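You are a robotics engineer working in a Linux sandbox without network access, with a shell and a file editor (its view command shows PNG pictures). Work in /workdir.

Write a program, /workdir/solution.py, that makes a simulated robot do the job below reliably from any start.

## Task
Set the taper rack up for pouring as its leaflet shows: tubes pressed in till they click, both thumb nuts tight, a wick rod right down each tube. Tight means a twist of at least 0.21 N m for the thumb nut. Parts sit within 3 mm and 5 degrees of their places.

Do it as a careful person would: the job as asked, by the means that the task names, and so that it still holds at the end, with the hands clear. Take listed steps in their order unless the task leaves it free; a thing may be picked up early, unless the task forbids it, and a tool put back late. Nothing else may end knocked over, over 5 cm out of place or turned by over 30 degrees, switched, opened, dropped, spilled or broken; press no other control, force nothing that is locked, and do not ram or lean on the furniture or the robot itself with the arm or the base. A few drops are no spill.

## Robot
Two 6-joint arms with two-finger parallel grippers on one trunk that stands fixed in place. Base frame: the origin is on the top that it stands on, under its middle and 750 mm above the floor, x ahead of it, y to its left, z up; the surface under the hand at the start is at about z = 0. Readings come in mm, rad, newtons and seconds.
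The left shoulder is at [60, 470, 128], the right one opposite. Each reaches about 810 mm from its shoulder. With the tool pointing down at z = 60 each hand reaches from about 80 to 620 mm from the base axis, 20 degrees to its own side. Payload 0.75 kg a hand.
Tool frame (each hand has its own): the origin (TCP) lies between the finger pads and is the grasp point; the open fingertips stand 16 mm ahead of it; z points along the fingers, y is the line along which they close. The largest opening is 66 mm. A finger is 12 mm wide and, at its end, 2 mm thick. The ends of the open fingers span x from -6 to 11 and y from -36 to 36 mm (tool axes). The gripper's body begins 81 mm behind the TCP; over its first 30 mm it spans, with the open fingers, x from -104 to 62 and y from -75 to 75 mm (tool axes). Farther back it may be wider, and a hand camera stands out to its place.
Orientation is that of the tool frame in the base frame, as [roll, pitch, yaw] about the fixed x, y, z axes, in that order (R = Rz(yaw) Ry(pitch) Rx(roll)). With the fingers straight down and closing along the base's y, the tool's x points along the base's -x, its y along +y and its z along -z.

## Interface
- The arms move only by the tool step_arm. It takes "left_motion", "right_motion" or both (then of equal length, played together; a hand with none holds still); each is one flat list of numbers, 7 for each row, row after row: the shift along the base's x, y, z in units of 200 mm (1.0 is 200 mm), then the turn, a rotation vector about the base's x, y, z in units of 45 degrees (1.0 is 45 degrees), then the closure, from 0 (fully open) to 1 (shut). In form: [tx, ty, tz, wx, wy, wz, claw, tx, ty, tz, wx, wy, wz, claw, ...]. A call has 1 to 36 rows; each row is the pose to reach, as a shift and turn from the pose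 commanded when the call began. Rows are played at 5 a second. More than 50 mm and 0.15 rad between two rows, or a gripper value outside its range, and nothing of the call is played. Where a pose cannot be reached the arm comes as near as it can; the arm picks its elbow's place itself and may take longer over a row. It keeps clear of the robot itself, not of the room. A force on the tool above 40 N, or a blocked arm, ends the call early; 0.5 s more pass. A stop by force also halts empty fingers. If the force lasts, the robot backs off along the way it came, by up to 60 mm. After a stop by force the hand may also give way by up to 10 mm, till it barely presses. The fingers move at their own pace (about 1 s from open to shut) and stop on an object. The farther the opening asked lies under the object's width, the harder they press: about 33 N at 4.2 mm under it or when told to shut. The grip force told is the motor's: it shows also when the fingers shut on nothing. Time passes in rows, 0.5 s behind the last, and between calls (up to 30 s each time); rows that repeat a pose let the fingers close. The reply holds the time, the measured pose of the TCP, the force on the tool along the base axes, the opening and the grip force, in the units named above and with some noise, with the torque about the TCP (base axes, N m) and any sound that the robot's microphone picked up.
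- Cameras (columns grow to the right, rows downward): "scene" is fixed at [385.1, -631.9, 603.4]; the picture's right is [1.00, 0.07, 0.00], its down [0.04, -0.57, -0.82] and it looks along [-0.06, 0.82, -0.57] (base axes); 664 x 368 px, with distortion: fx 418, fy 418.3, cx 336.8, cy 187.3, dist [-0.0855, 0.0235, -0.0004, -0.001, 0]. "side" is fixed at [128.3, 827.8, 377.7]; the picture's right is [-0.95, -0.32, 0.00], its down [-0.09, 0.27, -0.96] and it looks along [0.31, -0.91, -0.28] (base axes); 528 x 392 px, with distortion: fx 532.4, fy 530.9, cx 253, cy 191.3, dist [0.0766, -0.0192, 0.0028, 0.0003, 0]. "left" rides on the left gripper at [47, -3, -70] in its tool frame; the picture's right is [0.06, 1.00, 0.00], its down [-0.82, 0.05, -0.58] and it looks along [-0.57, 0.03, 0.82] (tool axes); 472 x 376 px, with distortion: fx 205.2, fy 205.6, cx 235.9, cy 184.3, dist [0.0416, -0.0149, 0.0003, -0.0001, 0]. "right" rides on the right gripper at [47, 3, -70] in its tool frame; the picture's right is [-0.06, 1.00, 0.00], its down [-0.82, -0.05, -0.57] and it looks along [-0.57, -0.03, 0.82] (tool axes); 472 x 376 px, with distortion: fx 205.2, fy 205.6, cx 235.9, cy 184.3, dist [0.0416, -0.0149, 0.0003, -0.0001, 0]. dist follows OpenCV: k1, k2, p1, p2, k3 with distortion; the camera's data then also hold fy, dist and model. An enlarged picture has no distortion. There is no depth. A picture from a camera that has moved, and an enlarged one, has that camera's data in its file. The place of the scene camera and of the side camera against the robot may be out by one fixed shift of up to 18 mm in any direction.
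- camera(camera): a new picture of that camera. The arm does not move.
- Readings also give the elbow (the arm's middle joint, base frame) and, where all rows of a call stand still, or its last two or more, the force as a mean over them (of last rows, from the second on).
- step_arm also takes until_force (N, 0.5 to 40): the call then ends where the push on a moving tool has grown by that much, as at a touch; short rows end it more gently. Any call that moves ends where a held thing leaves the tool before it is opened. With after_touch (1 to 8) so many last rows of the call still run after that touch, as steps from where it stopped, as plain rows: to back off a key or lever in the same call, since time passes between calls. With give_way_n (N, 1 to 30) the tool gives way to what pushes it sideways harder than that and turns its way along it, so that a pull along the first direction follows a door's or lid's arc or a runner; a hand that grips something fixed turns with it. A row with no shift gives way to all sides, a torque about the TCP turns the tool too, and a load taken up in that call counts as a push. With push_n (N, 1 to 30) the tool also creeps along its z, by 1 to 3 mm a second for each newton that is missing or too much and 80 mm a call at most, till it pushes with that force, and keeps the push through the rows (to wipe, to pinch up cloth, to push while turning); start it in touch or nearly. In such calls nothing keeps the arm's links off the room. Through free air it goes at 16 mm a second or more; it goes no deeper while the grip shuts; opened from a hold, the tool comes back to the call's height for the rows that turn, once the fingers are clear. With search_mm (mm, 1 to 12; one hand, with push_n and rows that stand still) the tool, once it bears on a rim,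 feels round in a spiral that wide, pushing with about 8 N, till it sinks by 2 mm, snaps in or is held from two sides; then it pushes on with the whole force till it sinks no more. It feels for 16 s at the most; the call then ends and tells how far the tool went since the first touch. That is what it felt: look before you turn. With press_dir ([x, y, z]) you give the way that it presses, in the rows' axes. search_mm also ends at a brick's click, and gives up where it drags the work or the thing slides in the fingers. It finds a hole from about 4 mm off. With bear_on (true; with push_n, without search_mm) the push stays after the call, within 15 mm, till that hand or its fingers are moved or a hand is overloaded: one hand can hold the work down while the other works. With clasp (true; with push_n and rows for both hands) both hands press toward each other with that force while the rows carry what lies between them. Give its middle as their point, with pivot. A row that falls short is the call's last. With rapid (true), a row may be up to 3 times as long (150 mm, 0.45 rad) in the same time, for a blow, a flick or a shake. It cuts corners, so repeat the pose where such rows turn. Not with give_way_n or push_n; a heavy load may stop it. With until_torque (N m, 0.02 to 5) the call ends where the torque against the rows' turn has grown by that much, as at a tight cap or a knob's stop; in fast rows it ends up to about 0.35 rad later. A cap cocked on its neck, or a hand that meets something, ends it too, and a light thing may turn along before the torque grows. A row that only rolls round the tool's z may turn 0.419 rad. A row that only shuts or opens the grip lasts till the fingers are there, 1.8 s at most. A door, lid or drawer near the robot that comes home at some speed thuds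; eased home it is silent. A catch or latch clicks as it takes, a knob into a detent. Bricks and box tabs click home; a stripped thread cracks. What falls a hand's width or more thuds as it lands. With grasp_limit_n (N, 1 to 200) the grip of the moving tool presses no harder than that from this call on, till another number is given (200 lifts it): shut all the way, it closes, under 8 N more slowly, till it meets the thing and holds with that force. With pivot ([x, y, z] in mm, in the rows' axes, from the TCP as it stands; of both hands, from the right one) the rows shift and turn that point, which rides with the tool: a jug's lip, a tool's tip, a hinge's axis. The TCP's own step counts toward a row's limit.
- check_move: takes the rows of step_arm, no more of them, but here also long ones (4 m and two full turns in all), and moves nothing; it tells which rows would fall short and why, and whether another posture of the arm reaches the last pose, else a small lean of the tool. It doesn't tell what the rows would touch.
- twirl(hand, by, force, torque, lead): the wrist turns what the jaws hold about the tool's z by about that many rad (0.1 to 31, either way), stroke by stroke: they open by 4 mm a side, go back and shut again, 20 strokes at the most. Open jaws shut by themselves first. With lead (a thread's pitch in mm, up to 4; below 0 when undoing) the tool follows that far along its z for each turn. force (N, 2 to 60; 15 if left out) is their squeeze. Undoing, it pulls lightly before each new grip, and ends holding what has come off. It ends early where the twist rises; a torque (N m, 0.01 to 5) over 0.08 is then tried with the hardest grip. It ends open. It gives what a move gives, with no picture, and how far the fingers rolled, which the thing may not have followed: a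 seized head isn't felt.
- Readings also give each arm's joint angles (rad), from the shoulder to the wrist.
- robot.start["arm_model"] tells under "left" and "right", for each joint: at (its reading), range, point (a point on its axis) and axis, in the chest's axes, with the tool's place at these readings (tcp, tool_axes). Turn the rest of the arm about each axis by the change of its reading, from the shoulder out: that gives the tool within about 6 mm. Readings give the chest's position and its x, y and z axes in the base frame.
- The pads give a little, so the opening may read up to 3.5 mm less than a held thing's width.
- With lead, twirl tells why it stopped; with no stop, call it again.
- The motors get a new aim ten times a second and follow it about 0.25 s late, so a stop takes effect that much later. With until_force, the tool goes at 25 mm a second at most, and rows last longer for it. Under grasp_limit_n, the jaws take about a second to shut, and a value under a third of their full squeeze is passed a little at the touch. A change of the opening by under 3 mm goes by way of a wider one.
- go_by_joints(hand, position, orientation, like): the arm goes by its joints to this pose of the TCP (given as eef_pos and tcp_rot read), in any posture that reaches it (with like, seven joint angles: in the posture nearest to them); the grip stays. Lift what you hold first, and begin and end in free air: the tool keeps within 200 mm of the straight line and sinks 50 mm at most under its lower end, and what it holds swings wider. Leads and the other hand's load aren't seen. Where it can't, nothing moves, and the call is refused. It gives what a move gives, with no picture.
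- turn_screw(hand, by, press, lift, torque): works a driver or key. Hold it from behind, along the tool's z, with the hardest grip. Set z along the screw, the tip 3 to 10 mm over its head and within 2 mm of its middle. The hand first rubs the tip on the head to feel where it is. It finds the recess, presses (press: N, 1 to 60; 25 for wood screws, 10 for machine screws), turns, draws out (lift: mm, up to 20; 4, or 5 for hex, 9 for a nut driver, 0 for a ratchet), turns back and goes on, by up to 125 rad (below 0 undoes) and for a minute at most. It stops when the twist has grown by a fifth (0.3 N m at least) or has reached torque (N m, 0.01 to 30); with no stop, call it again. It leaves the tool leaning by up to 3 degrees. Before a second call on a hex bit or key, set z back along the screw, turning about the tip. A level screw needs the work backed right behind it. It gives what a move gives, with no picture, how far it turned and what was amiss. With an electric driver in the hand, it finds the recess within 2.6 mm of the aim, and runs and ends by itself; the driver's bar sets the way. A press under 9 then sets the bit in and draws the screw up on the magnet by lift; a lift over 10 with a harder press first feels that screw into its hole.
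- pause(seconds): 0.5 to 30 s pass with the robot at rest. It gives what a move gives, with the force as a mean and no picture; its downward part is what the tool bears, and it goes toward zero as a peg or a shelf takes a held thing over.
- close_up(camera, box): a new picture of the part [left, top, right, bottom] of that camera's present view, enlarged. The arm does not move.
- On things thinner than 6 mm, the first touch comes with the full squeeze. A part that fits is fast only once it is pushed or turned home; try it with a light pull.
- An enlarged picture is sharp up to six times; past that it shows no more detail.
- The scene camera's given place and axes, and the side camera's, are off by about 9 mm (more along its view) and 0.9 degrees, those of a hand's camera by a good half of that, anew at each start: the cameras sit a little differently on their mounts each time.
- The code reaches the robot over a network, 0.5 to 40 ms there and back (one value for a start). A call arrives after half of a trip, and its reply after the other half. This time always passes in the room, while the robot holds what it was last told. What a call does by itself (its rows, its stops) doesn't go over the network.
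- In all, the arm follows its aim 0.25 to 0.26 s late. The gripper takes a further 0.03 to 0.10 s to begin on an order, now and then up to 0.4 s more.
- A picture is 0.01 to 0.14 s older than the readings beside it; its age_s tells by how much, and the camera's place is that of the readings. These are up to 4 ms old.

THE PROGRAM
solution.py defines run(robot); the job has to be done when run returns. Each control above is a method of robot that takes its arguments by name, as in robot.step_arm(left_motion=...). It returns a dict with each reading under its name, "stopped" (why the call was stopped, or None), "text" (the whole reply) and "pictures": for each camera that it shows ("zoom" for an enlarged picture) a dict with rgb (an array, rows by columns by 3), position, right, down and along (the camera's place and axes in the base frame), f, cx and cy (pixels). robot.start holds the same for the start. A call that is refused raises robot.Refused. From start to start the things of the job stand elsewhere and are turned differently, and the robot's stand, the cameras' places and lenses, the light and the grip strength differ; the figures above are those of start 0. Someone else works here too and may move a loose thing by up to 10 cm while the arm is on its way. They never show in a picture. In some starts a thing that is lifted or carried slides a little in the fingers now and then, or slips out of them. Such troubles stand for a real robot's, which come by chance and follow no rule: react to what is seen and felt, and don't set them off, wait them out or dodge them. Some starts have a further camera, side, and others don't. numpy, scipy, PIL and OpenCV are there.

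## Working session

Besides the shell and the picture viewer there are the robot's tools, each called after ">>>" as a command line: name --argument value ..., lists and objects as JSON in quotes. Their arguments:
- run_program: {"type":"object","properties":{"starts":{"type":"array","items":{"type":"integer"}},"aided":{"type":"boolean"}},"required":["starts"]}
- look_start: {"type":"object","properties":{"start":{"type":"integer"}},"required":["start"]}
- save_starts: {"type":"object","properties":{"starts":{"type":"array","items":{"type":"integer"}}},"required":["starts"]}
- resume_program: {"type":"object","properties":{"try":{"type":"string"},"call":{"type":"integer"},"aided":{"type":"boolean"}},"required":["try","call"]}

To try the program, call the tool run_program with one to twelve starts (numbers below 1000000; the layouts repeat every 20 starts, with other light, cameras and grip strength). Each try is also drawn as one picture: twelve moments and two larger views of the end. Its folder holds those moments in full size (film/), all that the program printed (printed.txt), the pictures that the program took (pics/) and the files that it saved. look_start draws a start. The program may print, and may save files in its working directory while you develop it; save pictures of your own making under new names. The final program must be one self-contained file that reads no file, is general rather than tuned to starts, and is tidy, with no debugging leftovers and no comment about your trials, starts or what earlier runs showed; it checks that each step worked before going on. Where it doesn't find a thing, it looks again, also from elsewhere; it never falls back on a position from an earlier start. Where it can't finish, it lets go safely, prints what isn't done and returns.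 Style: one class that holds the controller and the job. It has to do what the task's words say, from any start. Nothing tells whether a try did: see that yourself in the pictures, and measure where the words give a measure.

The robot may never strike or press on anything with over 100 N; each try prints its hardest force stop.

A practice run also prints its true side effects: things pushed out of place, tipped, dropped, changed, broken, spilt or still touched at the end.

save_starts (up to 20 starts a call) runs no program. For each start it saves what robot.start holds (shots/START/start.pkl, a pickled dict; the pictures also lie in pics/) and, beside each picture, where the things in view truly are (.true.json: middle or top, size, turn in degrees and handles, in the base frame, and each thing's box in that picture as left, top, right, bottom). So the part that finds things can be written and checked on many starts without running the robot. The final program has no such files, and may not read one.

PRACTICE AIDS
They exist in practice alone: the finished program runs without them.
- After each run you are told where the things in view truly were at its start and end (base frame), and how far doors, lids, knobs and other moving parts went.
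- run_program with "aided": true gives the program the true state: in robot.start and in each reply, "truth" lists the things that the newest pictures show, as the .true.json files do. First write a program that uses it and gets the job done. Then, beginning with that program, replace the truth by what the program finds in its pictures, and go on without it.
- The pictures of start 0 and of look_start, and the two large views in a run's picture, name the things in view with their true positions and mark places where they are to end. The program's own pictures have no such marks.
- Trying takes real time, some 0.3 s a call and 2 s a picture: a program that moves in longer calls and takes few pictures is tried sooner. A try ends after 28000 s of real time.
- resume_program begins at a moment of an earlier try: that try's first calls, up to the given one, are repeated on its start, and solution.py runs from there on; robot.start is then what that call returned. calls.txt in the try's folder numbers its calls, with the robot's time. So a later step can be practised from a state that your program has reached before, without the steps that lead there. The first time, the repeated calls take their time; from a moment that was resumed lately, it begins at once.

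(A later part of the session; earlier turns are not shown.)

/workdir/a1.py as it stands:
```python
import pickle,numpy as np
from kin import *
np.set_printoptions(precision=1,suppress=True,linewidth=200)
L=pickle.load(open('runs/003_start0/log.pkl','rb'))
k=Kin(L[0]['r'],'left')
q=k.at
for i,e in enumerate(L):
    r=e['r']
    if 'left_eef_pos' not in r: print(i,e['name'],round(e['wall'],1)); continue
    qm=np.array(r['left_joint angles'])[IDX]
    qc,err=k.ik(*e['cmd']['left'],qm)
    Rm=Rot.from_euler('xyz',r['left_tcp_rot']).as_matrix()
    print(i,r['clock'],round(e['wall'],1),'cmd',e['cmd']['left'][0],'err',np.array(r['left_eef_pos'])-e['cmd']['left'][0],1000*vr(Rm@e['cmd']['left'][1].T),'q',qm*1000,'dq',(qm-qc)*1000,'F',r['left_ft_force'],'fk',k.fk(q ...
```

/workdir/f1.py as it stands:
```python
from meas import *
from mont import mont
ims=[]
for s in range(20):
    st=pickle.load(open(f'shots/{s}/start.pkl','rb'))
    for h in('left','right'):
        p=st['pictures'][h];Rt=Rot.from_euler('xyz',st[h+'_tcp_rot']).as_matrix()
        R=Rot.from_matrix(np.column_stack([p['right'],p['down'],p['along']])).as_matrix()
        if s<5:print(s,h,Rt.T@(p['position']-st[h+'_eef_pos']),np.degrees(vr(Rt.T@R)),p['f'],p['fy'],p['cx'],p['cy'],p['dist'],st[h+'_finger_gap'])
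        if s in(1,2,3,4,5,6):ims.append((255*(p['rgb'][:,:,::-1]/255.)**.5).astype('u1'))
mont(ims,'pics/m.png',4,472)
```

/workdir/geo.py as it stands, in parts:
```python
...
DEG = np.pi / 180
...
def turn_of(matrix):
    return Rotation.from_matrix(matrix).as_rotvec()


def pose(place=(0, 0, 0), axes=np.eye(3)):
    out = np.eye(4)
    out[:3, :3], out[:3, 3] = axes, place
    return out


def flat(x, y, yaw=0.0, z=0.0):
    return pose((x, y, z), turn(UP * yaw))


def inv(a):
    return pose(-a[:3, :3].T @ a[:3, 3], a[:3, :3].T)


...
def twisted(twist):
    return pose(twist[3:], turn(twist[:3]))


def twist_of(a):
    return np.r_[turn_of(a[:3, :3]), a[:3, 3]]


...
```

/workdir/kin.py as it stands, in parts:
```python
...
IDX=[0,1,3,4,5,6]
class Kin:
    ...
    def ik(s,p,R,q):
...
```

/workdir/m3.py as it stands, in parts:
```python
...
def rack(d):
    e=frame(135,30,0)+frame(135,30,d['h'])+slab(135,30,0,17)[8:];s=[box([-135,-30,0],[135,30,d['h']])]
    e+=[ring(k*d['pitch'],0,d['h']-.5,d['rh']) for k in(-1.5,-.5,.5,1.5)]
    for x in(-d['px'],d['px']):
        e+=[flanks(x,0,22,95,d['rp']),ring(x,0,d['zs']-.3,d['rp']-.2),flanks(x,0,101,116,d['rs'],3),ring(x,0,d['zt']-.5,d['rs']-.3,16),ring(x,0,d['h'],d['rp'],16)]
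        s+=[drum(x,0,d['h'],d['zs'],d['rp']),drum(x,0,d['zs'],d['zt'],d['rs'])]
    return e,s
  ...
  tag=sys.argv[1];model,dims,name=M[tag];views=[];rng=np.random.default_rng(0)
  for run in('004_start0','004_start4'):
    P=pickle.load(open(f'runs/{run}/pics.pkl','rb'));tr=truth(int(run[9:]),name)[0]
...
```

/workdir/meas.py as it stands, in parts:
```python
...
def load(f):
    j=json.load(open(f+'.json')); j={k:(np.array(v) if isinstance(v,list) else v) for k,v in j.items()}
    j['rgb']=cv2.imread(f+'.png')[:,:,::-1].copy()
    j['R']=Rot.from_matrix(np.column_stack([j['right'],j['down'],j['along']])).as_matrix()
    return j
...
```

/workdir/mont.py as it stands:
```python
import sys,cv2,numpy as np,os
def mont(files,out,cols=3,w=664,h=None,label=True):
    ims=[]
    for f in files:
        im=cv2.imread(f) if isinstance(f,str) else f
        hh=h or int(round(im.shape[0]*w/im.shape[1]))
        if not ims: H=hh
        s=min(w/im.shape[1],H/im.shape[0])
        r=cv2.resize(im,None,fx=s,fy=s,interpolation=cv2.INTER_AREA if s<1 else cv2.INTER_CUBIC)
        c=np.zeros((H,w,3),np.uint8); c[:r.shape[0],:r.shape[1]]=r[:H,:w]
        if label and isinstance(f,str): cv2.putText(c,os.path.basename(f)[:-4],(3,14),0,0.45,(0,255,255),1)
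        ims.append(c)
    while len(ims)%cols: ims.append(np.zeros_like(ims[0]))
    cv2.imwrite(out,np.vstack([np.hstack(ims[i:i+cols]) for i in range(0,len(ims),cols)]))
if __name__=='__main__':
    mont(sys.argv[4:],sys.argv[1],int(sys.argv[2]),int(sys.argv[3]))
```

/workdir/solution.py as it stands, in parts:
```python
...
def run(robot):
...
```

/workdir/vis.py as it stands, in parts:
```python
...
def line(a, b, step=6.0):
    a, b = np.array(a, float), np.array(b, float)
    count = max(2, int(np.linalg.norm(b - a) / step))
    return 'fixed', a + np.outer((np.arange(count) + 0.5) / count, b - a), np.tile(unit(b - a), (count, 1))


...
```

View /workdir/start0/pics/000_scene.png

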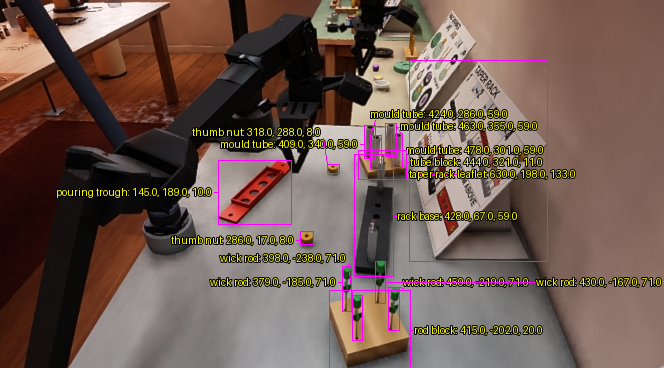

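View /workdir/pics/rack.png

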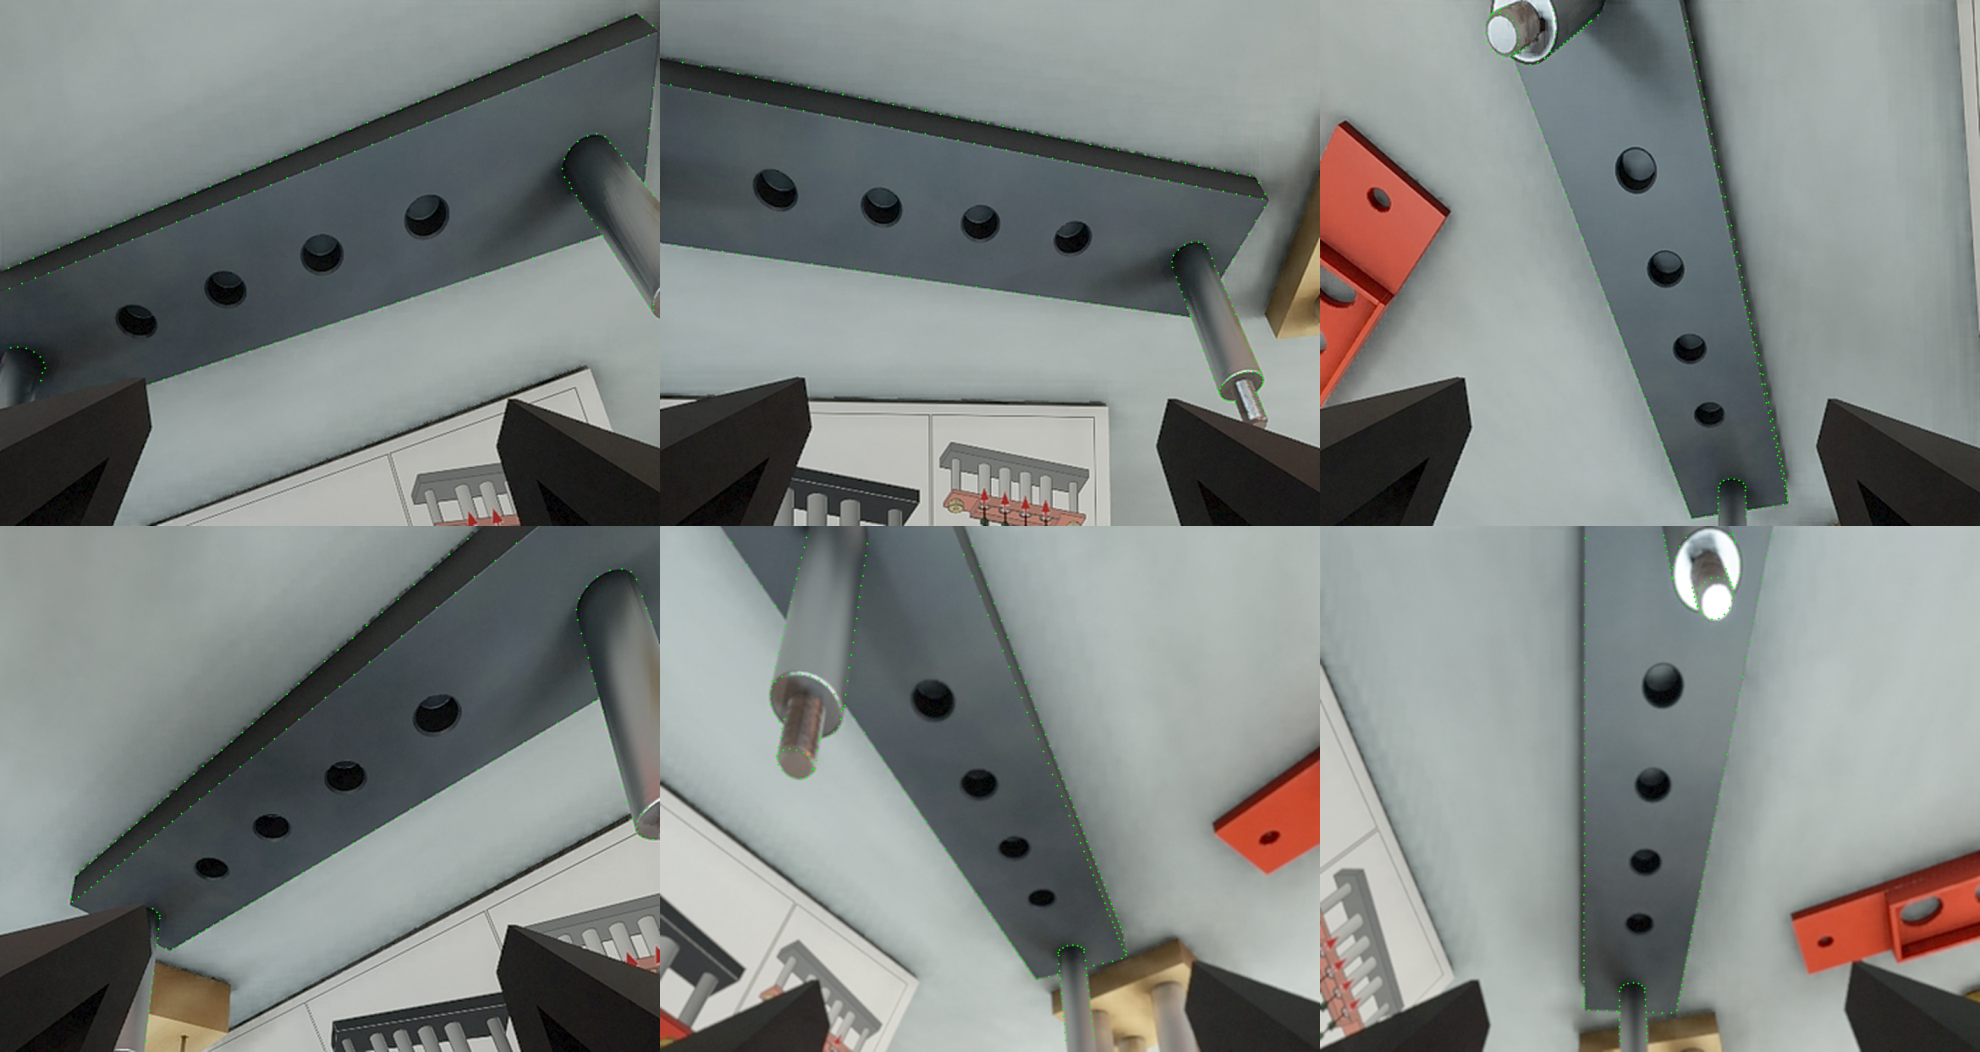

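```bash
cd /workdir && export OMP_NUM_THREADS=1 OPENBLAS_NUM_THREADS=1 && sed -i "s/ring(k\*d\['pitch'\],0,d\['h'\]-.5,d\['rh'\])/ring(k*d['pitch'],0,d['h'],d['rh'])/" m3.py && time python3 m3.py rack | cut -c1-170
```

```text
t/view 0.4921056910565025
med 0.26 {'h': 17.17, 'pitch': 39.95, 'rh': 7.35, 'px': 115.12, 'rp': 7.92, 'zs': 96.52, 'rs': 3.86, 'zt': 116.0}
med 0.253 {'h': 17.22, 'pitch': 39.98, 'rh': 7.49, 'px': 115.16, 'rp': 7.92, 'zs': 96.44, 'rs': 3.85, 'zt': 115.68}
med 0.231 {'h': 17.29, 'pitch': 40.05, 'rh': 7.62, 'px': 115.23, 'rp': 7.92, 'zs': 96.33, 'rs': 3.85, 'zt': 115.41}
med 0.197 {'h': 17.39, 'pitch': 40.14, 'rh': 7.87, 'px': 115.35, 'rp': 7.93, 'zs': 96.25, 'rs': 3.86, 'zt': 115.13}
start0 left [0.76] 0.88 q [ 0.72  0.55  0.9   0.14  1.62 -0.83] dp [ 2.14  4.37 -3.14] dr [-0.09  0.67 -1.55]
start0 left [0.79] 0.87 q [ 0.78  0.36  1.29  0.08  1.26 -0.28] dp [ 1.13  3.75 -2.71] dr [ 0.5   0.49 -1.44]
start0 left [0.75] 0.86 q [ 0.92  0.27  1.45 -0.14  1.12  0.43] dp [ 1.09  4.09 -3.11] dr [ 0.81  0.23 -1.38]
start0 left [0.78] 0.88 q [ 1.04  0.38  1.22 -0.31  1.38  1.07] dp [ 1.91  4.58 -2.49] dr [ 0.81  0.36 -1.39]
start0 left [0.7] 0.83 q [ 0.63  0.69  0.63  0.28  1.81 -1.39] dp [ 2.81  2.79 -1.15] dr [ 0.21  0.59 -1.64]
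start0 left [0.8] 0.86 q [ 0.8   0.    1.93  0.08  0.6  -0.13] dp [ 0.67  4.4  -4.21] dr [ 0.81  0.01 -1.31]
start0 left [0.78] 0.86 q [ 0.82  0.3   1.32  0.02  1.25 -0.06] dp [ 0.91  3.81 -2.27] dr [ 0.58  0.19 -1.36]
start0 left [0.78] 0.85 q [ 0.83  0.31  1.32 -0.01  1.26  0.06] dp [ 0.84  4.09 -2.66] dr [ 0.55  0.19 -1.46]
start0 left [0.77] 0.85 q [ 0.82  0.31  1.32  0.02  1.25 -0.06] dp [ 1.16  4.3  -2.4 ] dr [ 0.49  0.39 -1.44]
start0 left [0.79] 0.89 q [ 0.81  0.31  1.32  0.05  1.26 -0.17] dp [ 0.84  4.   -2.36] dr [ 0.53  0.23 -1.42]
start0 left [0.77] 0.87 q [ 0.81  0.31  1.32  0.02  1.26 -0.06] dp [ 0.88  4.22 -2.68] dr [ 0.51  0.28 -1.4 ]
start0 left [0.76] 0.85 q [ 0.78  0.31  1.32  0.03  1.26 -0.1 ] dp [ 1.16  4.03 -2.68] dr [ 0.41  0.33 -1.48]
start0 left [0.75] 0.87 q [ 0.82  0.31  1.32  0.02  1.26 -0.07] dp [ 1.16  3.9  -2.41] dr [ 0.52  0.28 -1.4 ]
start0 left [0.78] 0.87 q [ 0.85  0.31  1.32  0.01  1.26 -0.02] dp [ 1.25  4.14 -2.29] dr [ 0.54  0.35 -1.47]
start0 left [0.78] 0.86 q [ 0.82  0.31  1.32  0.02  1.26 -0.06] dp [ 1.19  4.08 -2.47] dr [ 0.5   0.39 -1.43]
start0 left [0.78] 0.87 q [ 0.82  0.31  1.25  0.02  1.32 -0.06] dp [ 1.16  3.79 -2.36] dr [ 0.55  0.31 -1.41]
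start0 left [0.77] 0.87 q [ 0.82  0.31  1.31  0.02  1.26 -0.06] dp [ 1.35  4.32 -2.49] dr [ 0.49  0.35 -1.45]
start0 right [0.79] 0.85 q [ 0.93  0.33  1.35  0.1   0.96 -0.16] dp [-0.14 -2.04 -2.49] dr [-0.95 -0.62  1.67]
start0 right [0.73] 0.82 q [ 0.81  0.86  0.31  0.26  1.74 -0.68] dp [ 0.63 -2.98 -2.86] dr [-0.8  -0.16  1.58]
start4 left [0.75] 0.89 q [ 0.75  0.39  1.12  0.14  1.53 -0.81] dp [ 5.14  7.63 -7.88] dr [ 4.84 -0.05 -0.73]
start4 left [0.76] 0.86 q [ 0.82  0.25  1.44  0.07  1.21 -0.24] dp [ 4.59  8.04 -7.21] dr [ 4.88 -0.48 -1.14]
start4 left [0.76] 0.92 q [ 0.96  0.18  1.58 -0.16  1.08  0.49] dp [ 6.76  7.81 -5.82] dr [ 4.61 -1.34 -0.91]
start4 left [0.8] 0.91 q [ 1.1   0.28  1.36 -0.33  1.35  1.14] dp [ 8.52  7.5  -1.87] dr [ 4.3  -2.13 -0.08]
start4 left [0.74] 0.84 q [ 0.65  0.5   0.95  0.27  1.67 -1.4 ] dp [ 3.79  6.1  -6.14] dr [ 5.43  0.12 -0.81]
start4 left [0.83] 0.87 q [ 0.85 -0.1   2.04  0.03  0.58 -0.04] dp [  2.92   5.32 -10.36] dr [ 4.54 -0.29 -2.16]
start4 left [0.79] 0.92 q [ 0.86  0.2   1.47  0.01  1.21 -0.02] dp [ 5.66  8.23 -6.58] dr [ 4.71 -0.68 -0.97]
start4 left [0.79] 0.91 q [ 0.87  0.2   1.46 -0.02  1.22  0.1 ] dp [ 5.94  8.26 -6.32] dr [ 4.73 -0.73 -0.9 ]
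start4 left [0.79] 0.92 q [ 0.86  0.21  1.46  0.01  1.21 -0.01] dp [ 5.8   8.17 -6.42] dr [ 4.8  -0.69 -0.93]
start4 left [0.78] 0.92 q [ 0.85  0.21  1.46  0.04  1.21 -0.13] dp [ 5.63  8.02 -7.19] dr [ 4.77 -0.58 -1.02]
start4 left [0.79] 0.91 q [ 0.85  0.21  1.46  0.02  1.21 -0.02] dp [ 5.76  8.22 -7.03] dr [ 4.75 -0.65 -0.99]
start4 left [0.78] 0.92 q [ 0.82  0.2   1.46  0.02  1.21 -0.06] dp [ 5.37  8.19 -7.34] dr [ 4.69 -0.42 -1.02]
start4 left [0.79] 0.91 q [ 0.86  0.21  1.46  0.02  1.21 -0.02] dp [ 5.54  7.98 -6.59] dr [ 4.81 -0.69 -0.95]
start4 left [0.79] 0.91 q [0.9  0.21 1.46 0.   1.21 0.02] dp [ 5.97  8.22 -6.66] dr [ 4.74 -0.9  -0.92]
start4 left [0.78] 0.91 q [ 0.86  0.21  1.46  0.01  1.22 -0.01] dp [ 5.65  7.97 -6.76] dr [ 4.78 -0.65 -0.94]
start4 left [0.77] 0.93 q [ 0.86  0.21  1.41  0.01  1.28 -0.02] dp [ 6.11  8.3  -6.58] dr [ 4.75 -0.68 -0.79]
start4 left [0.78] 0.92 q [ 0.86  0.21  1.45  0.01  1.22 -0.02] dp [ 5.56  8.3  -6.73] dr [ 4.77 -0.67 -0.94]
start4 right [0.78] 0.78 q [ 1.    0.29  1.4   0.05  0.93 -0.07] dp [-0.46 -1.96 -3.36] dr [-1.42 -0.34 -0.06]
start4 right [0.76] 0.79 q [ 0.87  0.69  0.62  0.24  1.58 -0.67] dp [ 0.85 -2.18 -3.04] dr [-1.85 -0.02 -0.37]
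real	1m3.464s
user	1m0.219s
sys	0m3.265s
```

```bash
cd /workdir && export OMP_NUM_THREADS=1 OPENBLAS_NUM_THREADS=1 && cat > e1.py <<'EOF'
from dev import *
from kin import Kin
from scipy.optimize import least_squares
D=sum([pickle.load(open(f'E_{t}.pkl','rb')) for t in('rack','trough','tubes','rods')],[])
for run in('004_start0','004_start4'):
  st=pickle.load(open(f'shots/{run[9:]}/start.pkl','rb'))
  for h in('left','right'):
    K=Kin(st,h);d=[x for x in D if x['run']==run and x['h']==h and x['sc']>.77]
    tags=sorted({x['tag'] for x in d})
    def fk(q):p,R=K.fk(q);return pose(p,R)
    for x in d:
        x['q2']=K.ik(x['read'][:3,3],x['read'][:3,:3],x['q'])[0]
        J=K.fk(x['q2'],True)[2]
        # gravity lever proxies
        x['g']=J[2]/500
    print(run,h,len(d),'ik-q',np.abs([x['q2']-x['q'] for x in d]).max(0)*1e3)
    for mode in('off','off+tool','off+grav','off+grav+tool'):
        def res(p,raw=False):
            out=[]
            for x in d:
                o=p[18+3*tags.index(x['tag']):][:3]
                W=x['W'];W2=W@flat(o[0],o[1],o[2]*DEG)
                T=W2@inv(W)@x['T']
                M=fk(x['q2']+p[:6]*DEG+('grav' in mode)*p[6:12]*DEG*x['g'])@twisted(('tool' in mode)*p[12:18]*[DEG,DEG,DEG,1,1,1])
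                # residual at object
                e=twist_of(inv(W2)@M@inv(T)@W2)
                out.append(np.r_[e[:3]/DEG,e[3:]])
            if raw:return np.array(out)
            return np.r_[(np.array(out)/[.15,.15,.1,.4,.4,.4]).ravel(),p[:6]/3,p[6:12]/2,p[12:18]/2,p[18:]/.5]
        s=least_squares(res,np.zeros(18+3*len(tags)),loss='soft_l1')
        print(' ',mode,'rms',np.sqrt((res(s.x,True)**2).mean(0)),'off',s.x[:6],'g',s.x[6:12],'tool',s.x[12:18],'obj',s.x[18:])
EOF
python3 e1.py; python3 - <<'EOF'
import pickle,numpy as np
np.set_printoptions(precision=3,suppress=True,linewidth=200)
st=pickle.load(open('/workdir/shots/0/start.pkl','rb'))
for h in('left','right'):
    for k,v in st['arm_model'][h].items():print(h,k,np.array(v).tolist())
print([k for k in st])
EOF
```

```text
004_start0 left 24 ik-q [1.85 2.61 4.09 1.14 1.47 2.38]
  off rms [0.16 0.13 0.05 0.27 0.48 0.98] off [-0.38  0.25 -0.05  0.09  0.49 -0.95] g [-0.  0.  0.  0.  0. -0.] tool [-0. -0. -0.  0.  0. -0.] obj [ 0.33  0.75  0.89 -3.48  0.72  0.86 -0.85 -0.27  0.16]
  off+tool rms [0.12 0.14 0.04 0.42 0.29 0.69] off [-0.42  0.48 -0.02  0.03  0.41 -1.04] g [-0. -0.  0. -0. -0.  0.] tool [ 0.23 -0.22  0.45  0.25 -0.   -2.24] obj [ 0.06  0.43  0.37 -3.33  0.86  0.32 -0.83 -0.31 -0.36]
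  off+grav rms [0.19 0.15 0.04 0.22 0.3  0.48] off [-0.36 -0.09 -1.15  0.08  0.53 -0.97] g [-0.   -0.28 -1.76  0.66  0.99  0.  ] tool [ 0. -0.  0.  0.  0. -0.] obj [ 0.26  0.39  0.86 -4.18  0.37  0.82 -0.67 -0.23  0.14]
  off+grav+tool rms [0.14 0.13 0.04 0.2  0.19 0.47] off [-0.42  0.15 -0.94  0.06  0.46 -1.03] g [-0.   -0.16 -1.48  0.92  0.88  0.  ] tool [ 0.2  -0.11  0.45  0.32  0.05 -1.26] obj [-0.03  0.21  0.37 -3.94  0.55  0.33 -0.88 -0.34 -0.34]
004_start0 right 5 ik-q [ 0.9   5.78 14.76  1.08  6.32  1.33]
  off rms [0.33 0.23 0.06 0.3  0.47 0.76] off [ 0.06  0.41 -0.57 -0.56  0.9  -0.93] g [-0. -0.  0.  0.  0.  0.] tool [ 0.  0.  0. -0.  0.  0.] obj [-0.29  0.55 -0.64 -0.44 -0.32 -0.79]
  off+tool rms [0.28 0.19 0.02 0.13 0.21 0.7 ] off [-0.01  0.49 -0.53 -0.64  0.83 -1.14] g [-0. -0. -0. -0.  0. -0.] tool [-0.39 -0.19 -0.49  0.41  0.01 -0.89] obj [ 0.05  0.3   0.03 -0.44 -0.25 -0.12]
  off+grav rms [0.28 0.21 0.05 0.37 0.43 0.52] off [ 0.06 -0.09 -0.52 -0.54  0.76 -1.03] g [-0.   -0.4  -0.14  0.04 -0.55 -0.  ] tool [ 0.  0.  0.  0.  0. -0.] obj [-0.06  0.33 -0.57 -0.53 -0.25 -0.72]
  off+grav+tool rms [0.23 0.07 0.05 0.12 0.13 0.39] off [-0.02 -0.45 -0.76 -0.64  0.84 -1.15] g [-0.   -0.59 -0.69 -1.06  0.29  0.  ] tool [-0.43 -0.19 -0.49 -0.02  0.06  0.63] obj [ 0.05  0.32  0.03 -0.43 -0.36 -0.12]
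004_start4 left 24 ik-q [2.17 6.07 8.92 3.02 6.25 3.52]
  off rms [0.1  0.16 0.07 0.5  0.5  1.26] off [ 0.12  1.18 -0.86 -3.67  2.88  0.23] g [-0.  0.  0. -0.  0.  0.] tool [-0. -0.  0.  0. -0. -0.] obj [-3.39 -0.62  0.76  3.13  0.6   0.37 -5.71 -1.76  0.54]
  off+tool rms [0.1  0.18 0.04 0.52 0.59 1.17] off [ 0.23  1.47 -0.82 -3.72  2.67  0.12] g [ 0. -0. -0. -0.  0. -0.] tool [ 0.07 -0.12 -0.05 -0.6   0.24 -2.3 ] obj [-2.18 -0.48  0.56  3.58  1.35  0.16 -4.53 -1.07  0.36]
  off+grav rms [0.16 0.21 0.07 0.27 0.25 0.51] off [ 0.14  1.21 -3.19 -3.62  3.01  0.02] g [ 0.   -0.08 -3.18  1.22  1.47 -0.  ] tool [-0. -0. -0. -0. -0. -0.] obj [-2.58 -0.52  0.54  3.54  2.94  0.17 -4.36 -0.88  0.36]
  off+grav+tool rms [0.15 0.2  0.05 0.33 0.23 0.54] off [ 0.23  1.6  -3.4  -3.65  2.83 -0.01] g [-0.    0.18 -3.58  1.99  2.59 -0.  ] tool [ 0.05  0.09  0.   -0.34  0.15 -1.39] obj [-1.46 -0.4   0.39  4.04  3.5   0.01 -3.54 -0.64  0.24]
004_start4 right 5 ik-q [ 1.6   4.52 10.66  1.92  6.72  3.49]
  off rms [0.22 0.18 0.09 0.53 0.2  0.9 ] off [ 0.39  0.39 -0.5  -1.5   1.08  0.87] g [ 0.  0. -0. -0.  0. -0.] tool [ 0.  0.  0. -0.  0. -0.] obj [-0.41  0.06 -0.14  0.52 -0.81 -0.51]
  off+tool rms [0.26 0.13 0.06 0.34 0.23 0.9 ] off [ 0.31  0.47 -0.46 -1.5   0.96  0.34] g [ 0. -0. -0. -0. -0. -0.] tool [-0.24  0.06  0.15 -0.48  0.06 -0.93] obj [-0.32  0.08  0.2   0.46 -0.59 -0.18]
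  off+grav rms [0.19 0.18 0.09 0.25 0.35 0.23] off [ 0.36 -0.06 -1.46 -1.44  1.06  0.73] g [-0.   -0.43 -1.41 -0.1   0.28 -0.  ] tool [ 0.  0. -0.  0. -0.  0.] obj [-0.27  0.02 -0.05  0.39 -0.4  -0.41]
  off+grav+tool rms [0.18 0.14 0.03 0.13 0.08 0.23] off [ 0.26 -0.34 -1.48 -1.44  0.87  0.28] g [ 0.   -0.54 -1.7   0.6   0.68  0.  ] tool [-0.13  0.28  0.12 -0.2   0.53  0.57] obj [-0.25  0.08  0.19  0.31 -0.43 -0.15]
left at [0.3913, -0.00716, 0.0, 1.43536, -0.0014, 1.72753, 0.38921]
left range [[-3.05433, 3.05433], [-1.81514, 1.22173], [0.0, 0.0], [0.03491, 3.10669], [-3.05433, 3.05433], [-1.8326, 2.19911], [-3.05433, 3.05433]]
left point [[60.0, 470.0, -48.0], [60.0, 470.0, 0.0], [60.0, 470.0, 0.0], [113.1, 448.1, 300.5], [296.1, 372.6, 328.9], [387.6, 334.8, 343.1], [386.3, 335.5, 238.4]]
left axis [[0.0, 0.0, -1.0], [0.3814, 0.9244, 0.0], [0.0, 0.0, 0.0], [0.3814, 0.9244, 0.0], [-0.915, 0.3775, -0.1421], [0.3812, 0.9245, 0.0013], [0.0126, -0.0066, 0.9999]]
left slides [False, False, False, False, False, False, False]
left tcp [385.1, 336.2, 143.4]
left tool_axes [[-0.9999, 0.0011, 0.0118], [0.0011, 1.0, 0.0066], [-0.0118, 0.0066, -0.9999]]
right at [1.0931, 0.56863, 0.0, 0.70075, -0.00017, 1.88949, 1.08664]
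right range [[-3.05433, 3.05433], [-1.81514, 1.22173], [0.0, 0.0], [0.03491, 3.10669], [-3.05433, 3.05433], [-1.8326, 2.19911], [-3.05433, 3.05433]]
right point [[60.0, -470.0, -48.0], [60.0, -470.0, 0.0], [60.0, -470.0, 0.0], [157.3, -282.0, 220.8], [245.1, -112.4, 280.1], [289.0, -27.6, 309.8], [288.2, -29.2, 205.1]]
right axis [[0.0, 0.0, 1.0], [-0.8881, 0.4597, 0.0], [0.0, 0.0, 0.0], [-0.8881, 0.4597, 0.0], [0.439, 0.848, 0.2969], [-0.8881, 0.4597, -0.0002], [-0.0078, -0.0155, -0.9999]]
right slides [False, False, False, False, False, False, False]
right tcp [287.5, -30.6, 110.1]
right tool_axes [[-1.0, -0.0056, 0.0071], [-0.0057, 0.9999, -0.0154], [-0.007, -0.0154, -0.9999]]
['stopped', 'text', 'clock', 'left_eef_pos', 'left_tcp_rot', 'left_ft_force', 'left_moment', 'left_finger_gap', 'left_gripper_force', 'left_joint angles', 'left_elbow', 'right_eef_pos', 'right_tcp_rot', 'right_ft_force', 'right_moment', 'right_finger_gap', 'right_gripper_force', 'right_joint angles', 'right_elbow', 'chest position', 'chest axes', 'pictures', 'arm_model']
```

```bash
cd /workdir && cat mont.py | head -30 && python3 mont.py pics/m.png 5 390 $(for i in $(seq 0 19); do echo shots/$i/pics/000_left.png; done)
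```

```text
import sys,cv2,numpy as np,os
def mont(files,out,cols=3,w=664,h=None,label=True):
    ims=[]
    for f in files:
        im=cv2.imread(f) if isinstance(f,str) else f
        hh=h or int(round(im.shape[0]*w/im.shape[1]))
        if not ims: H=hh
        s=min(w/im.shape[1],H/im.shape[0])
        r=cv2.resize(im,None,fx=s,fy=s,interpolation=cv2.INTER_AREA if s<1 else cv2.INTER_CUBIC)
        c=np.zeros((H,w,3),np.uint8); c[:r.shape[0],:r.shape[1]]=r[:H,:w]
        if label and isinstance(f,str): cv2.putText(c,os.path.basename(f)[:-4],(3,14),0,0.45,(0,255,255),1)
        ims.append(c)
    while len(ims)%cols: ims.append(np.zeros_like(ims[0]))
    cv2.imwrite(out,np.vstack([np.hstack(ims[i:i+cols]) for i in range(0,len(ims),cols)]))
if __name__=='__main__':
    mont(sys.argv[4:],sys.argv[1],int(sys.argv[2]),int(sys.argv[3]))
```

View /workdir/pics/m.png

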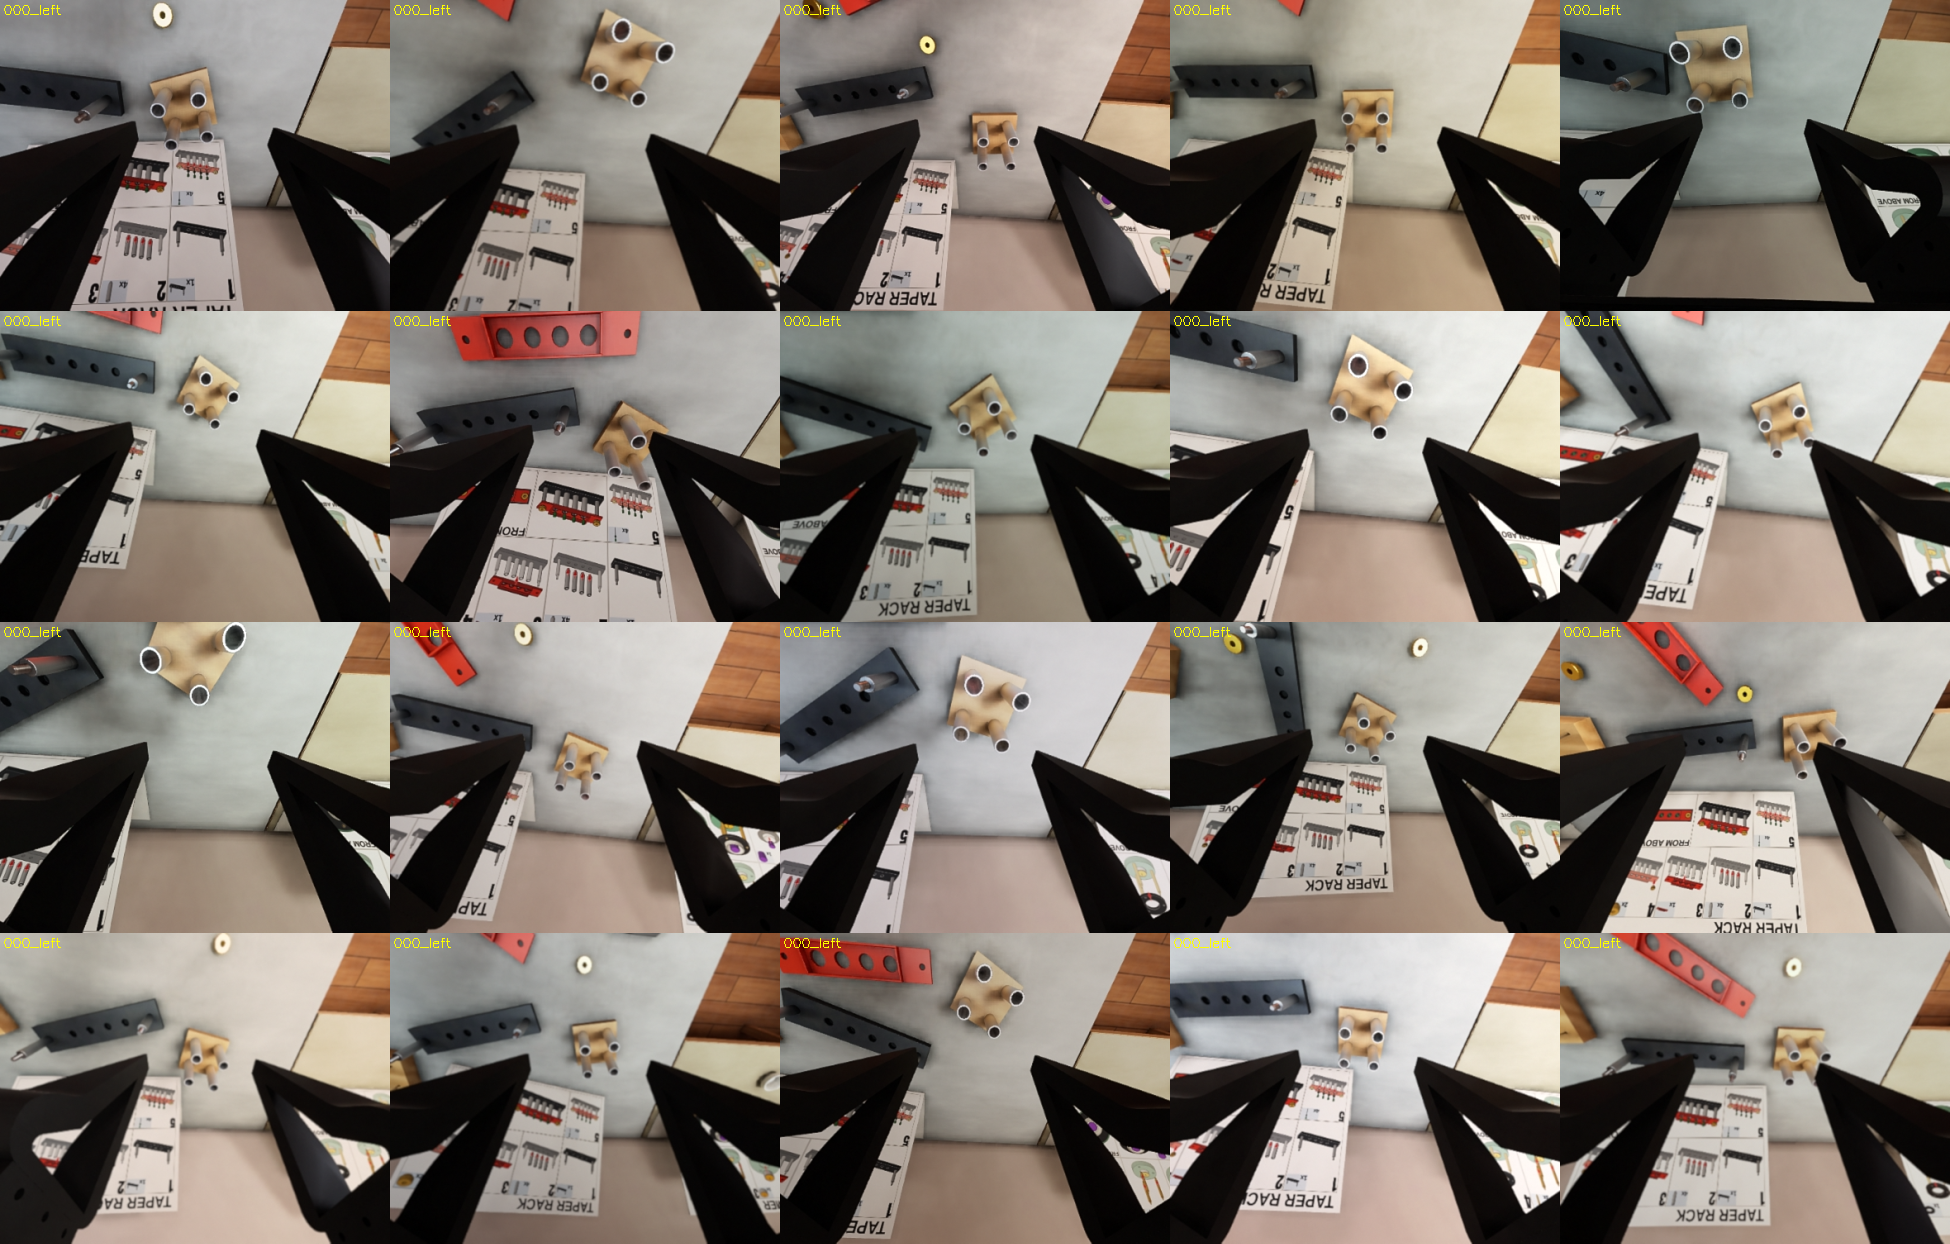

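```bash
cd /workdir && export OMP_NUM_THREADS=1 OPENBLAS_NUM_THREADS=1 && cat > k1.py <<'EOF'
from dev import *
from kin import Kin,IDX
import matplotlib
EOF
python3 k1.py 2>&1 | tail -1; cat > k1.py <<'EOF'
from dev import *
from kin import Kin,IDX
for run in('003_start0','004_start0','004_start4'):
  L=pickle.load(open(f'runs/{run}/log.pkl','rb'));st=L[0]['r']
  for h in('left','right'):
    K=Kin(st,h);A=[];B=[];G=[]
    for e in L:
        if e['name']!='step_arm' or h+'_motion' not in e['kw']:continue
        r=e['r'];q=np.array(r[h+'_joint angles'])[IDX];p,R,J=K.fk(q,True)
        Rr=Rotation.from_euler('xyz',r[h+'_tcp_rot']).as_matrix()
        d=np.r_[e['cmd'][h][0]-r[h+'_eef_pos'],turn_of(e['cmd'][h][1]@Rr.T)]
        if np.abs(d[:3]).max()>25:continue
        A.append(np.linalg.solve(J,d)*1e3);B.append(J.T@np.r_[np.array(r[h+'_ft_force'])/1e3,r[h+'_moment']]);G.append(J[2]/500)
    A,B,G=map(np.array,(A,B,G))
    if len(A)<8:continue
    print(run,h,len(A))
    for j in range(6):
        M=np.c_[B[:,j],np.ones(len(A)),G[:,j]];c=np.linalg.lstsq(M,A[:,j],rcond=None)[0]
        print('  j',j,'mrad/Nm %.1f off %.1f grav %.1f'%tuple(c),'res %.2f'%np.std(A[:,j]-M@c),'sd %.1f'%A[:,j].std(),'tau p10/p90',np.percentile(B[:,j],[10,90]))
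EOF
python3 k1.py
```

```text
ModuleNotFoundError: No module named 'matplotlib'
003_start0 left 114
  j 0 mrad/Nm -1.7 off 3.9 grav 0.0 res 3.61 sd 3.6 tau p10/p90 [-0.27  0.26]
  j 1 mrad/Nm 0.9 off 22.2 grav 28.8 res 9.29 sd 9.4 tau p10/p90 [-0.23  0.5 ]
  j 2 mrad/Nm -6.5 off 21.1 grav 41.5 res 4.31 sd 7.5 tau p10/p90 [-1.26  1.21]
  j 3 mrad/Nm -2.9 off -8.2 grav -67.8 res 4.33 sd 4.4 tau p10/p90 [-0.12  0.13]
  j 4 mrad/Nm 2.1 off -3.1 grav -49.6 res 5.29 sd 5.6 tau p10/p90 [-0.77  0.68]
  j 5 mrad/Nm 5.1 off 7.1 grav -44867.9 res 3.88 sd 3.9 tau p10/p90 [-0.03  0.03]
004_start0 left 43
  j 0 mrad/Nm 0.5 off 2.4 grav 0.0 res 5.36 sd 5.4 tau p10/p90 [-0.29  0.38]
  j 1 mrad/Nm -3.4 off 11.1 grav 14.2 res 12.40 sd 12.8 tau p10/p90 [-0.47  0.52]
  j 2 mrad/Nm -5.7 off 48.0 grav 80.1 res 9.56 sd 12.1 tau p10/p90 [-1.22  1.31]
  j 3 mrad/Nm -2.7 off -5.0 grav -98.7 res 6.72 sd 8.2 tau p10/p90 [-0.17  0.15]
  j 4 mrad/Nm 4.4 off -6.7 grav -69.2 res 9.14 sd 10.6 tau p10/p90 [-0.8   0.88]
  j 5 mrad/Nm -61.1 off 3.9 grav -69448.6 res 7.11 sd 7.4 tau p10/p90 [-0.02  0.04]
004_start0 right 17
  j 0 mrad/Nm 1.3 off 13.1 grav 0.0 res 4.87 sd 4.9 tau p10/p90 [-0.28  0.42]
  j 1 mrad/Nm 8.8 off 21.7 grav 36.2 res 22.38 sd 23.9 tau p10/p90 [-0.43  0.49]
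  j 2 mrad/Nm -4.6 off 67.6 grav 70.3 res 38.00 sd 39.0 tau p10/p90 [-1.13  1.28]
  j 3 mrad/Nm 19.4 off -24.9 grav -71.0 res 25.03 sd 25.8 tau p10/p90 [-0.14  0.26]
  j 4 mrad/Nm 1.2 off -19.8 grav 63.3 res 24.20 sd 24.8 tau p10/p90 [-0.65  0.85]
  j 5 mrad/Nm -210.9 off 2.5 grav 484956.5 res 24.26 sd 30.9 tau p10/p90 [-0.03  0.02]
004_start4 left 43
  j 0 mrad/Nm 5.3 off 4.1 grav 0.0 res 4.95 sd 5.1 tau p10/p90 [-0.32  0.33]
  j 1 mrad/Nm -4.8 off -5.4 grav -3.9 res 9.23 sd 9.4 tau p10/p90 [-0.35  0.66]
  j 2 mrad/Nm -6.1 off 41.9 grav 63.6 res 5.84 sd 9.4 tau p10/p90 [-1.14  1.43]
  j 3 mrad/Nm -9.4 off -7.2 grav -130.8 res 7.11 sd 9.7 tau p10/p90 [-0.13  0.12]
  j 4 mrad/Nm 0.8 off -6.4 grav -54.7 res 8.45 sd 9.2 tau p10/p90 [-0.69  0.89]
  j 5 mrad/Nm 44.2 off 4.8 grav 250295.3 res 6.75 sd 6.9 tau p10/p90 [-0.03  0.02]
004_start4 right 17
  j 0 mrad/Nm -0.3 off 9.2 grav 0.0 res 4.00 sd 4.0 tau p10/p90 [-0.25  0.23]
  j 1 mrad/Nm -3.8 off -0.2 grav 2.3 res 14.38 sd 14.5 tau p10/p90 [-0.26  0.32]
  j 2 mrad/Nm -5.2 off 46.0 grav 50.8 res 12.60 sd 14.8 tau p10/p90 [-1.27  1.22]
  j 3 mrad/Nm -10.2 off -23.8 grav -80.8 res 27.02 sd 27.7 tau p10/p90 [-0.09  0.11]
  j 4 mrad/Nm 6.0 off -14.8 grav 44.1 res 13.23 sd 14.1 tau p10/p90 [-0.79  0.83]
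  j 5 mrad/Nm 482.3 off 2.5 grav 1466989.1 res 19.38 sd 30.3 tau p10/p90 [-0.02  0.02]
```

```bash
mkdir -p /workdir/src /workdir/old && cd /workdir && mv a1.py f1.py m2.py m_rack.py m_tr.py k1.py o1.txt o2.txt old/ && cat > src/1geo.py <<'EOF'
"""Sets up the taper rack: tubes, pouring trough, thumb nuts and wick rods, by hand camera and touch."""
from types import SimpleNamespace

import cv2
import numpy as np
from scipy.spatial.transform import Rotation

UP = np.array([0.0, 0.0, 1.0])
DEG = np.pi / 180


# Rigid poses are 4 x 4 matrices in mm; a twist is a rotation vector followed by a shift.

def turn(vector):
    return cv2.Rodrigues(np.array(vector, float))[0]


def turn_of(matrix):
    return Rotation.from_matrix(matrix).as_rotvec()


def pose(place=(0, 0, 0), axes=np.eye(3)):
    out = np.eye(4)
    out[:3, :3], out[:3, 3] = axes, place
    return out


def pose_of(place, axes):
    """A pose from a place and three rounded axis directions."""
    return pose(place, turn(turn_of(np.array(axes, float).T)))


def flat(x, y, yaw=0.0, z=0.0):
    return pose((x, y, z), turn(UP * yaw))


def inv(a):
    return pose(-a[:3, :3].T @ a[:3, 3], a[:3, :3].T)


def carry(a, points):
    return np.asarray(points, float) @ a[:3, :3].T + a[:3, 3]


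def twisted(twist):
    return pose(twist[3:], turn(twist[:3]))


def twist_of(a):
    return np.r_[turn_of(a[:3, :3]), a[:3, 3]]


def apart(a, b):
    """The turn and shift, in base axes, that bring pose a to pose b."""
    return np.r_[turn_of(b[:3, :3] @ a[:3, :3].T), b[:3, 3] - a[:3, 3]]


def nudged(a, twist):
    return pose(a[:3, 3] + twist[3:], turn(twist[:3]) @ a[:3, :3])


def raised(a, height):
    return pose(UP * height) @ a


def adjoint(a):
    out = np.kron(np.eye(2), a[:3, :3])
    out[3:, :3] = np.cross(a[:3, 3], a[:3, :3].T).T
    return out


def spread(angles, shifts):
    """Covariance of a twist from standard deviations in degrees and mm."""
    return np.diag(np.r_[np.ones(3) * angles * DEG, np.ones(3) * shifts] ** 2)


def unit(v):
    return v / (np.linalg.norm(v, axis=-1, keepdims=True) + 1e-12)


def wrap(angle, period=2 * np.pi):
    return (angle + period / 2) % period - period / 2


def heading(v):
    return np.arctan2(v[1], v[0])


def tool_axes(azimuth, tilt=0.0):
    """Fingers down, leaning by tilt toward the azimuth, closing along a level line."""
    return turn(UP * azimuth) @ turn([0, -tilt, 0]) @ np.diag([-1.0, 1.0, -1.0])


# The arm: its joints, and how the true joint angles differ from the read ones.

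JOINTS = [0, 1, 3, 4, 5, 6]
DEAD_BAND = np.array([4, 12, 10, 4, 6, 4]) * 1e-3
FLAW_SPREAD = np.array([0.4, 1.2, 2.0, 2.5, 2.5, 1.5, 0.7, 2.0, 1.5, 1.5]) * DEG


def arm_of(start, hand):
    model, chest = start['arm_model'][hand], pose_of(start['chest position'], start['chest axes'])
    points = carry(chest, model['point'])[JOINTS]
    return SimpleNamespace(hand=hand, rest=np.array(model['at'])[JOINTS], limits=np.array(model['range'])[JOINTS],
                           points=points, shoulder=points[1], tool=chest @ pose_of(model['tcp'], model['tool_axes']),
                           axes=unit(np.array(model['axis'])[JOINTS] @ chest[:3, :3].T))


def forward(arm, angles):
    """The tool's pose and, in columns, the turn and shift that each joint gives it."""
    link, axes, points = np.eye(4), [], []
    for point, axis, change in zip(arm.points, arm.axes, angles - arm.rest):
        axes.append(link[:3, :3] @ axis)
        points.append(carry(link, point))
        swing = turn(axis * change)
        link = link @ pose(point - swing @ point, swing)
    tool = link @ arm.tool
    return tool, np.c_[axes, np.cross(axes, tool[:3, 3] - points)].T


def flaw_effects(jacobian):
    """Joint errors per flaw: an offset for each joint, and a sag under the arm's weight for four."""
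    return np.c_[np.eye(6), np.diag(jacobian[5] / 500)[:, 1:5]]


def solve(arm, goal, angles):
    """Joint angles for a tool pose, and by how much they miss it."""
    scale = np.array([200, 200, 200, 1, 1, 1])
    for _ in range(40):
        tool, jacobian = forward(arm, angles)
        miss, jacobian = apart(tool, goal) * scale, jacobian * scale[:, None]
        step = np.linalg.solve(jacobian.T @ jacobian + 50 * np.eye(6), jacobian.T @ miss)
        if np.abs(step).max() < 2e-5:
            break
        angles = np.clip(angles + step * min(1, 0.4 / np.abs(step).max()), *(arm.limits + (0.1, -0.1)).T)
    return angles, np.abs(miss).max()


def posture(arm, goal):
    """Elbow-up joint angles for a tool pose, and by how much they miss it."""
    bearing = heading(goal[:3, 3] - 200 * goal[:3, 2] - arm.shoulder)
    roll = wrap(heading(goal[:3, 1]) - np.pi / 2 - bearing)
    return solve(arm, goal, np.array([bearing * arm.axes[0, 2], 0.2, 1.4, 0, 1.4, roll * (1 if arm.hand == 'left' else -1)]))
EOF
cat > t1.py <<'EOF'
import pickle,time
exec(open('src/1geo.py').read())
np.set_printoptions(precision=2,suppress=True,linewidth=200)
st=pickle.load(open('shots/0/start.pkl','rb'))
for h in('left','right'):
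    a=arm_of(st,h);s=1 if h=='left' else -1
    for az,t in((0,0),(-45*s,0),(-45*s+60,20),(-45*s-100,10),(-45*s+150,0)):
        t0=time.time();print(h,az,t,posture(a,pose((400,130*s,120),tool_axes(az*DEG,t*DEG))),time.time()-t0)
EOF
python3 t1.py
```

```text
left 0 0 (array([0.79, 0.46, 1.29, 0.  , 1.4 , 0.78]), np.float64(0.000730570944943055)) 0.0040130615234375
left -45 0 (array([ 0.79,  0.46,  1.29, -0.  ,  1.4 , -0.  ]), np.float64(0.000729751236606385)) 0.0034809112548828125
left 15 20 (array([ 0.92,  0.36,  1.48, -0.35,  1.19,  1.29]), np.float64(0.0009384679721231486)) 0.0033533573150634766
left -145 10 (array([ 0.72,  0.48,  1.25,  0.17,  1.45, -1.84]), np.float64(0.000757097772813695)) 0.0038170814514160156
left 105 0 (array([0.78, 0.46, 1.29, 0.  , 1.4 , 2.62]), np.float64(0.0007250991592544182)) 0.0033500194549560547
right 0 0 (array([0.78, 0.46, 1.29, 0.  , 1.4 , 0.78]), np.float64(0.0007213820010736831)) 0.003357410430908203
right 45 0 (array([ 0.78,  0.46,  1.29, -0.  ,  1.4 , -0.  ]), np.float64(0.0007229124428416938)) 0.003523111343383789
right 105 20 (array([ 0.65,  0.36,  1.48,  0.35,  1.19, -1.29]), np.float64(0.000946910994933326)) 0.0034797191619873047
right -55 10 (array([ 0.85,  0.48,  1.25, -0.17,  1.45,  1.84]), np.float64(0.0007466948094995804)) 0.0033888816833496094
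right 195 0 (array([ 0.79,  0.45,  1.29, -0.  ,  1.4 , -2.62]), np.float64(0.0007195021067307975)) 0.0033464431762695312
```

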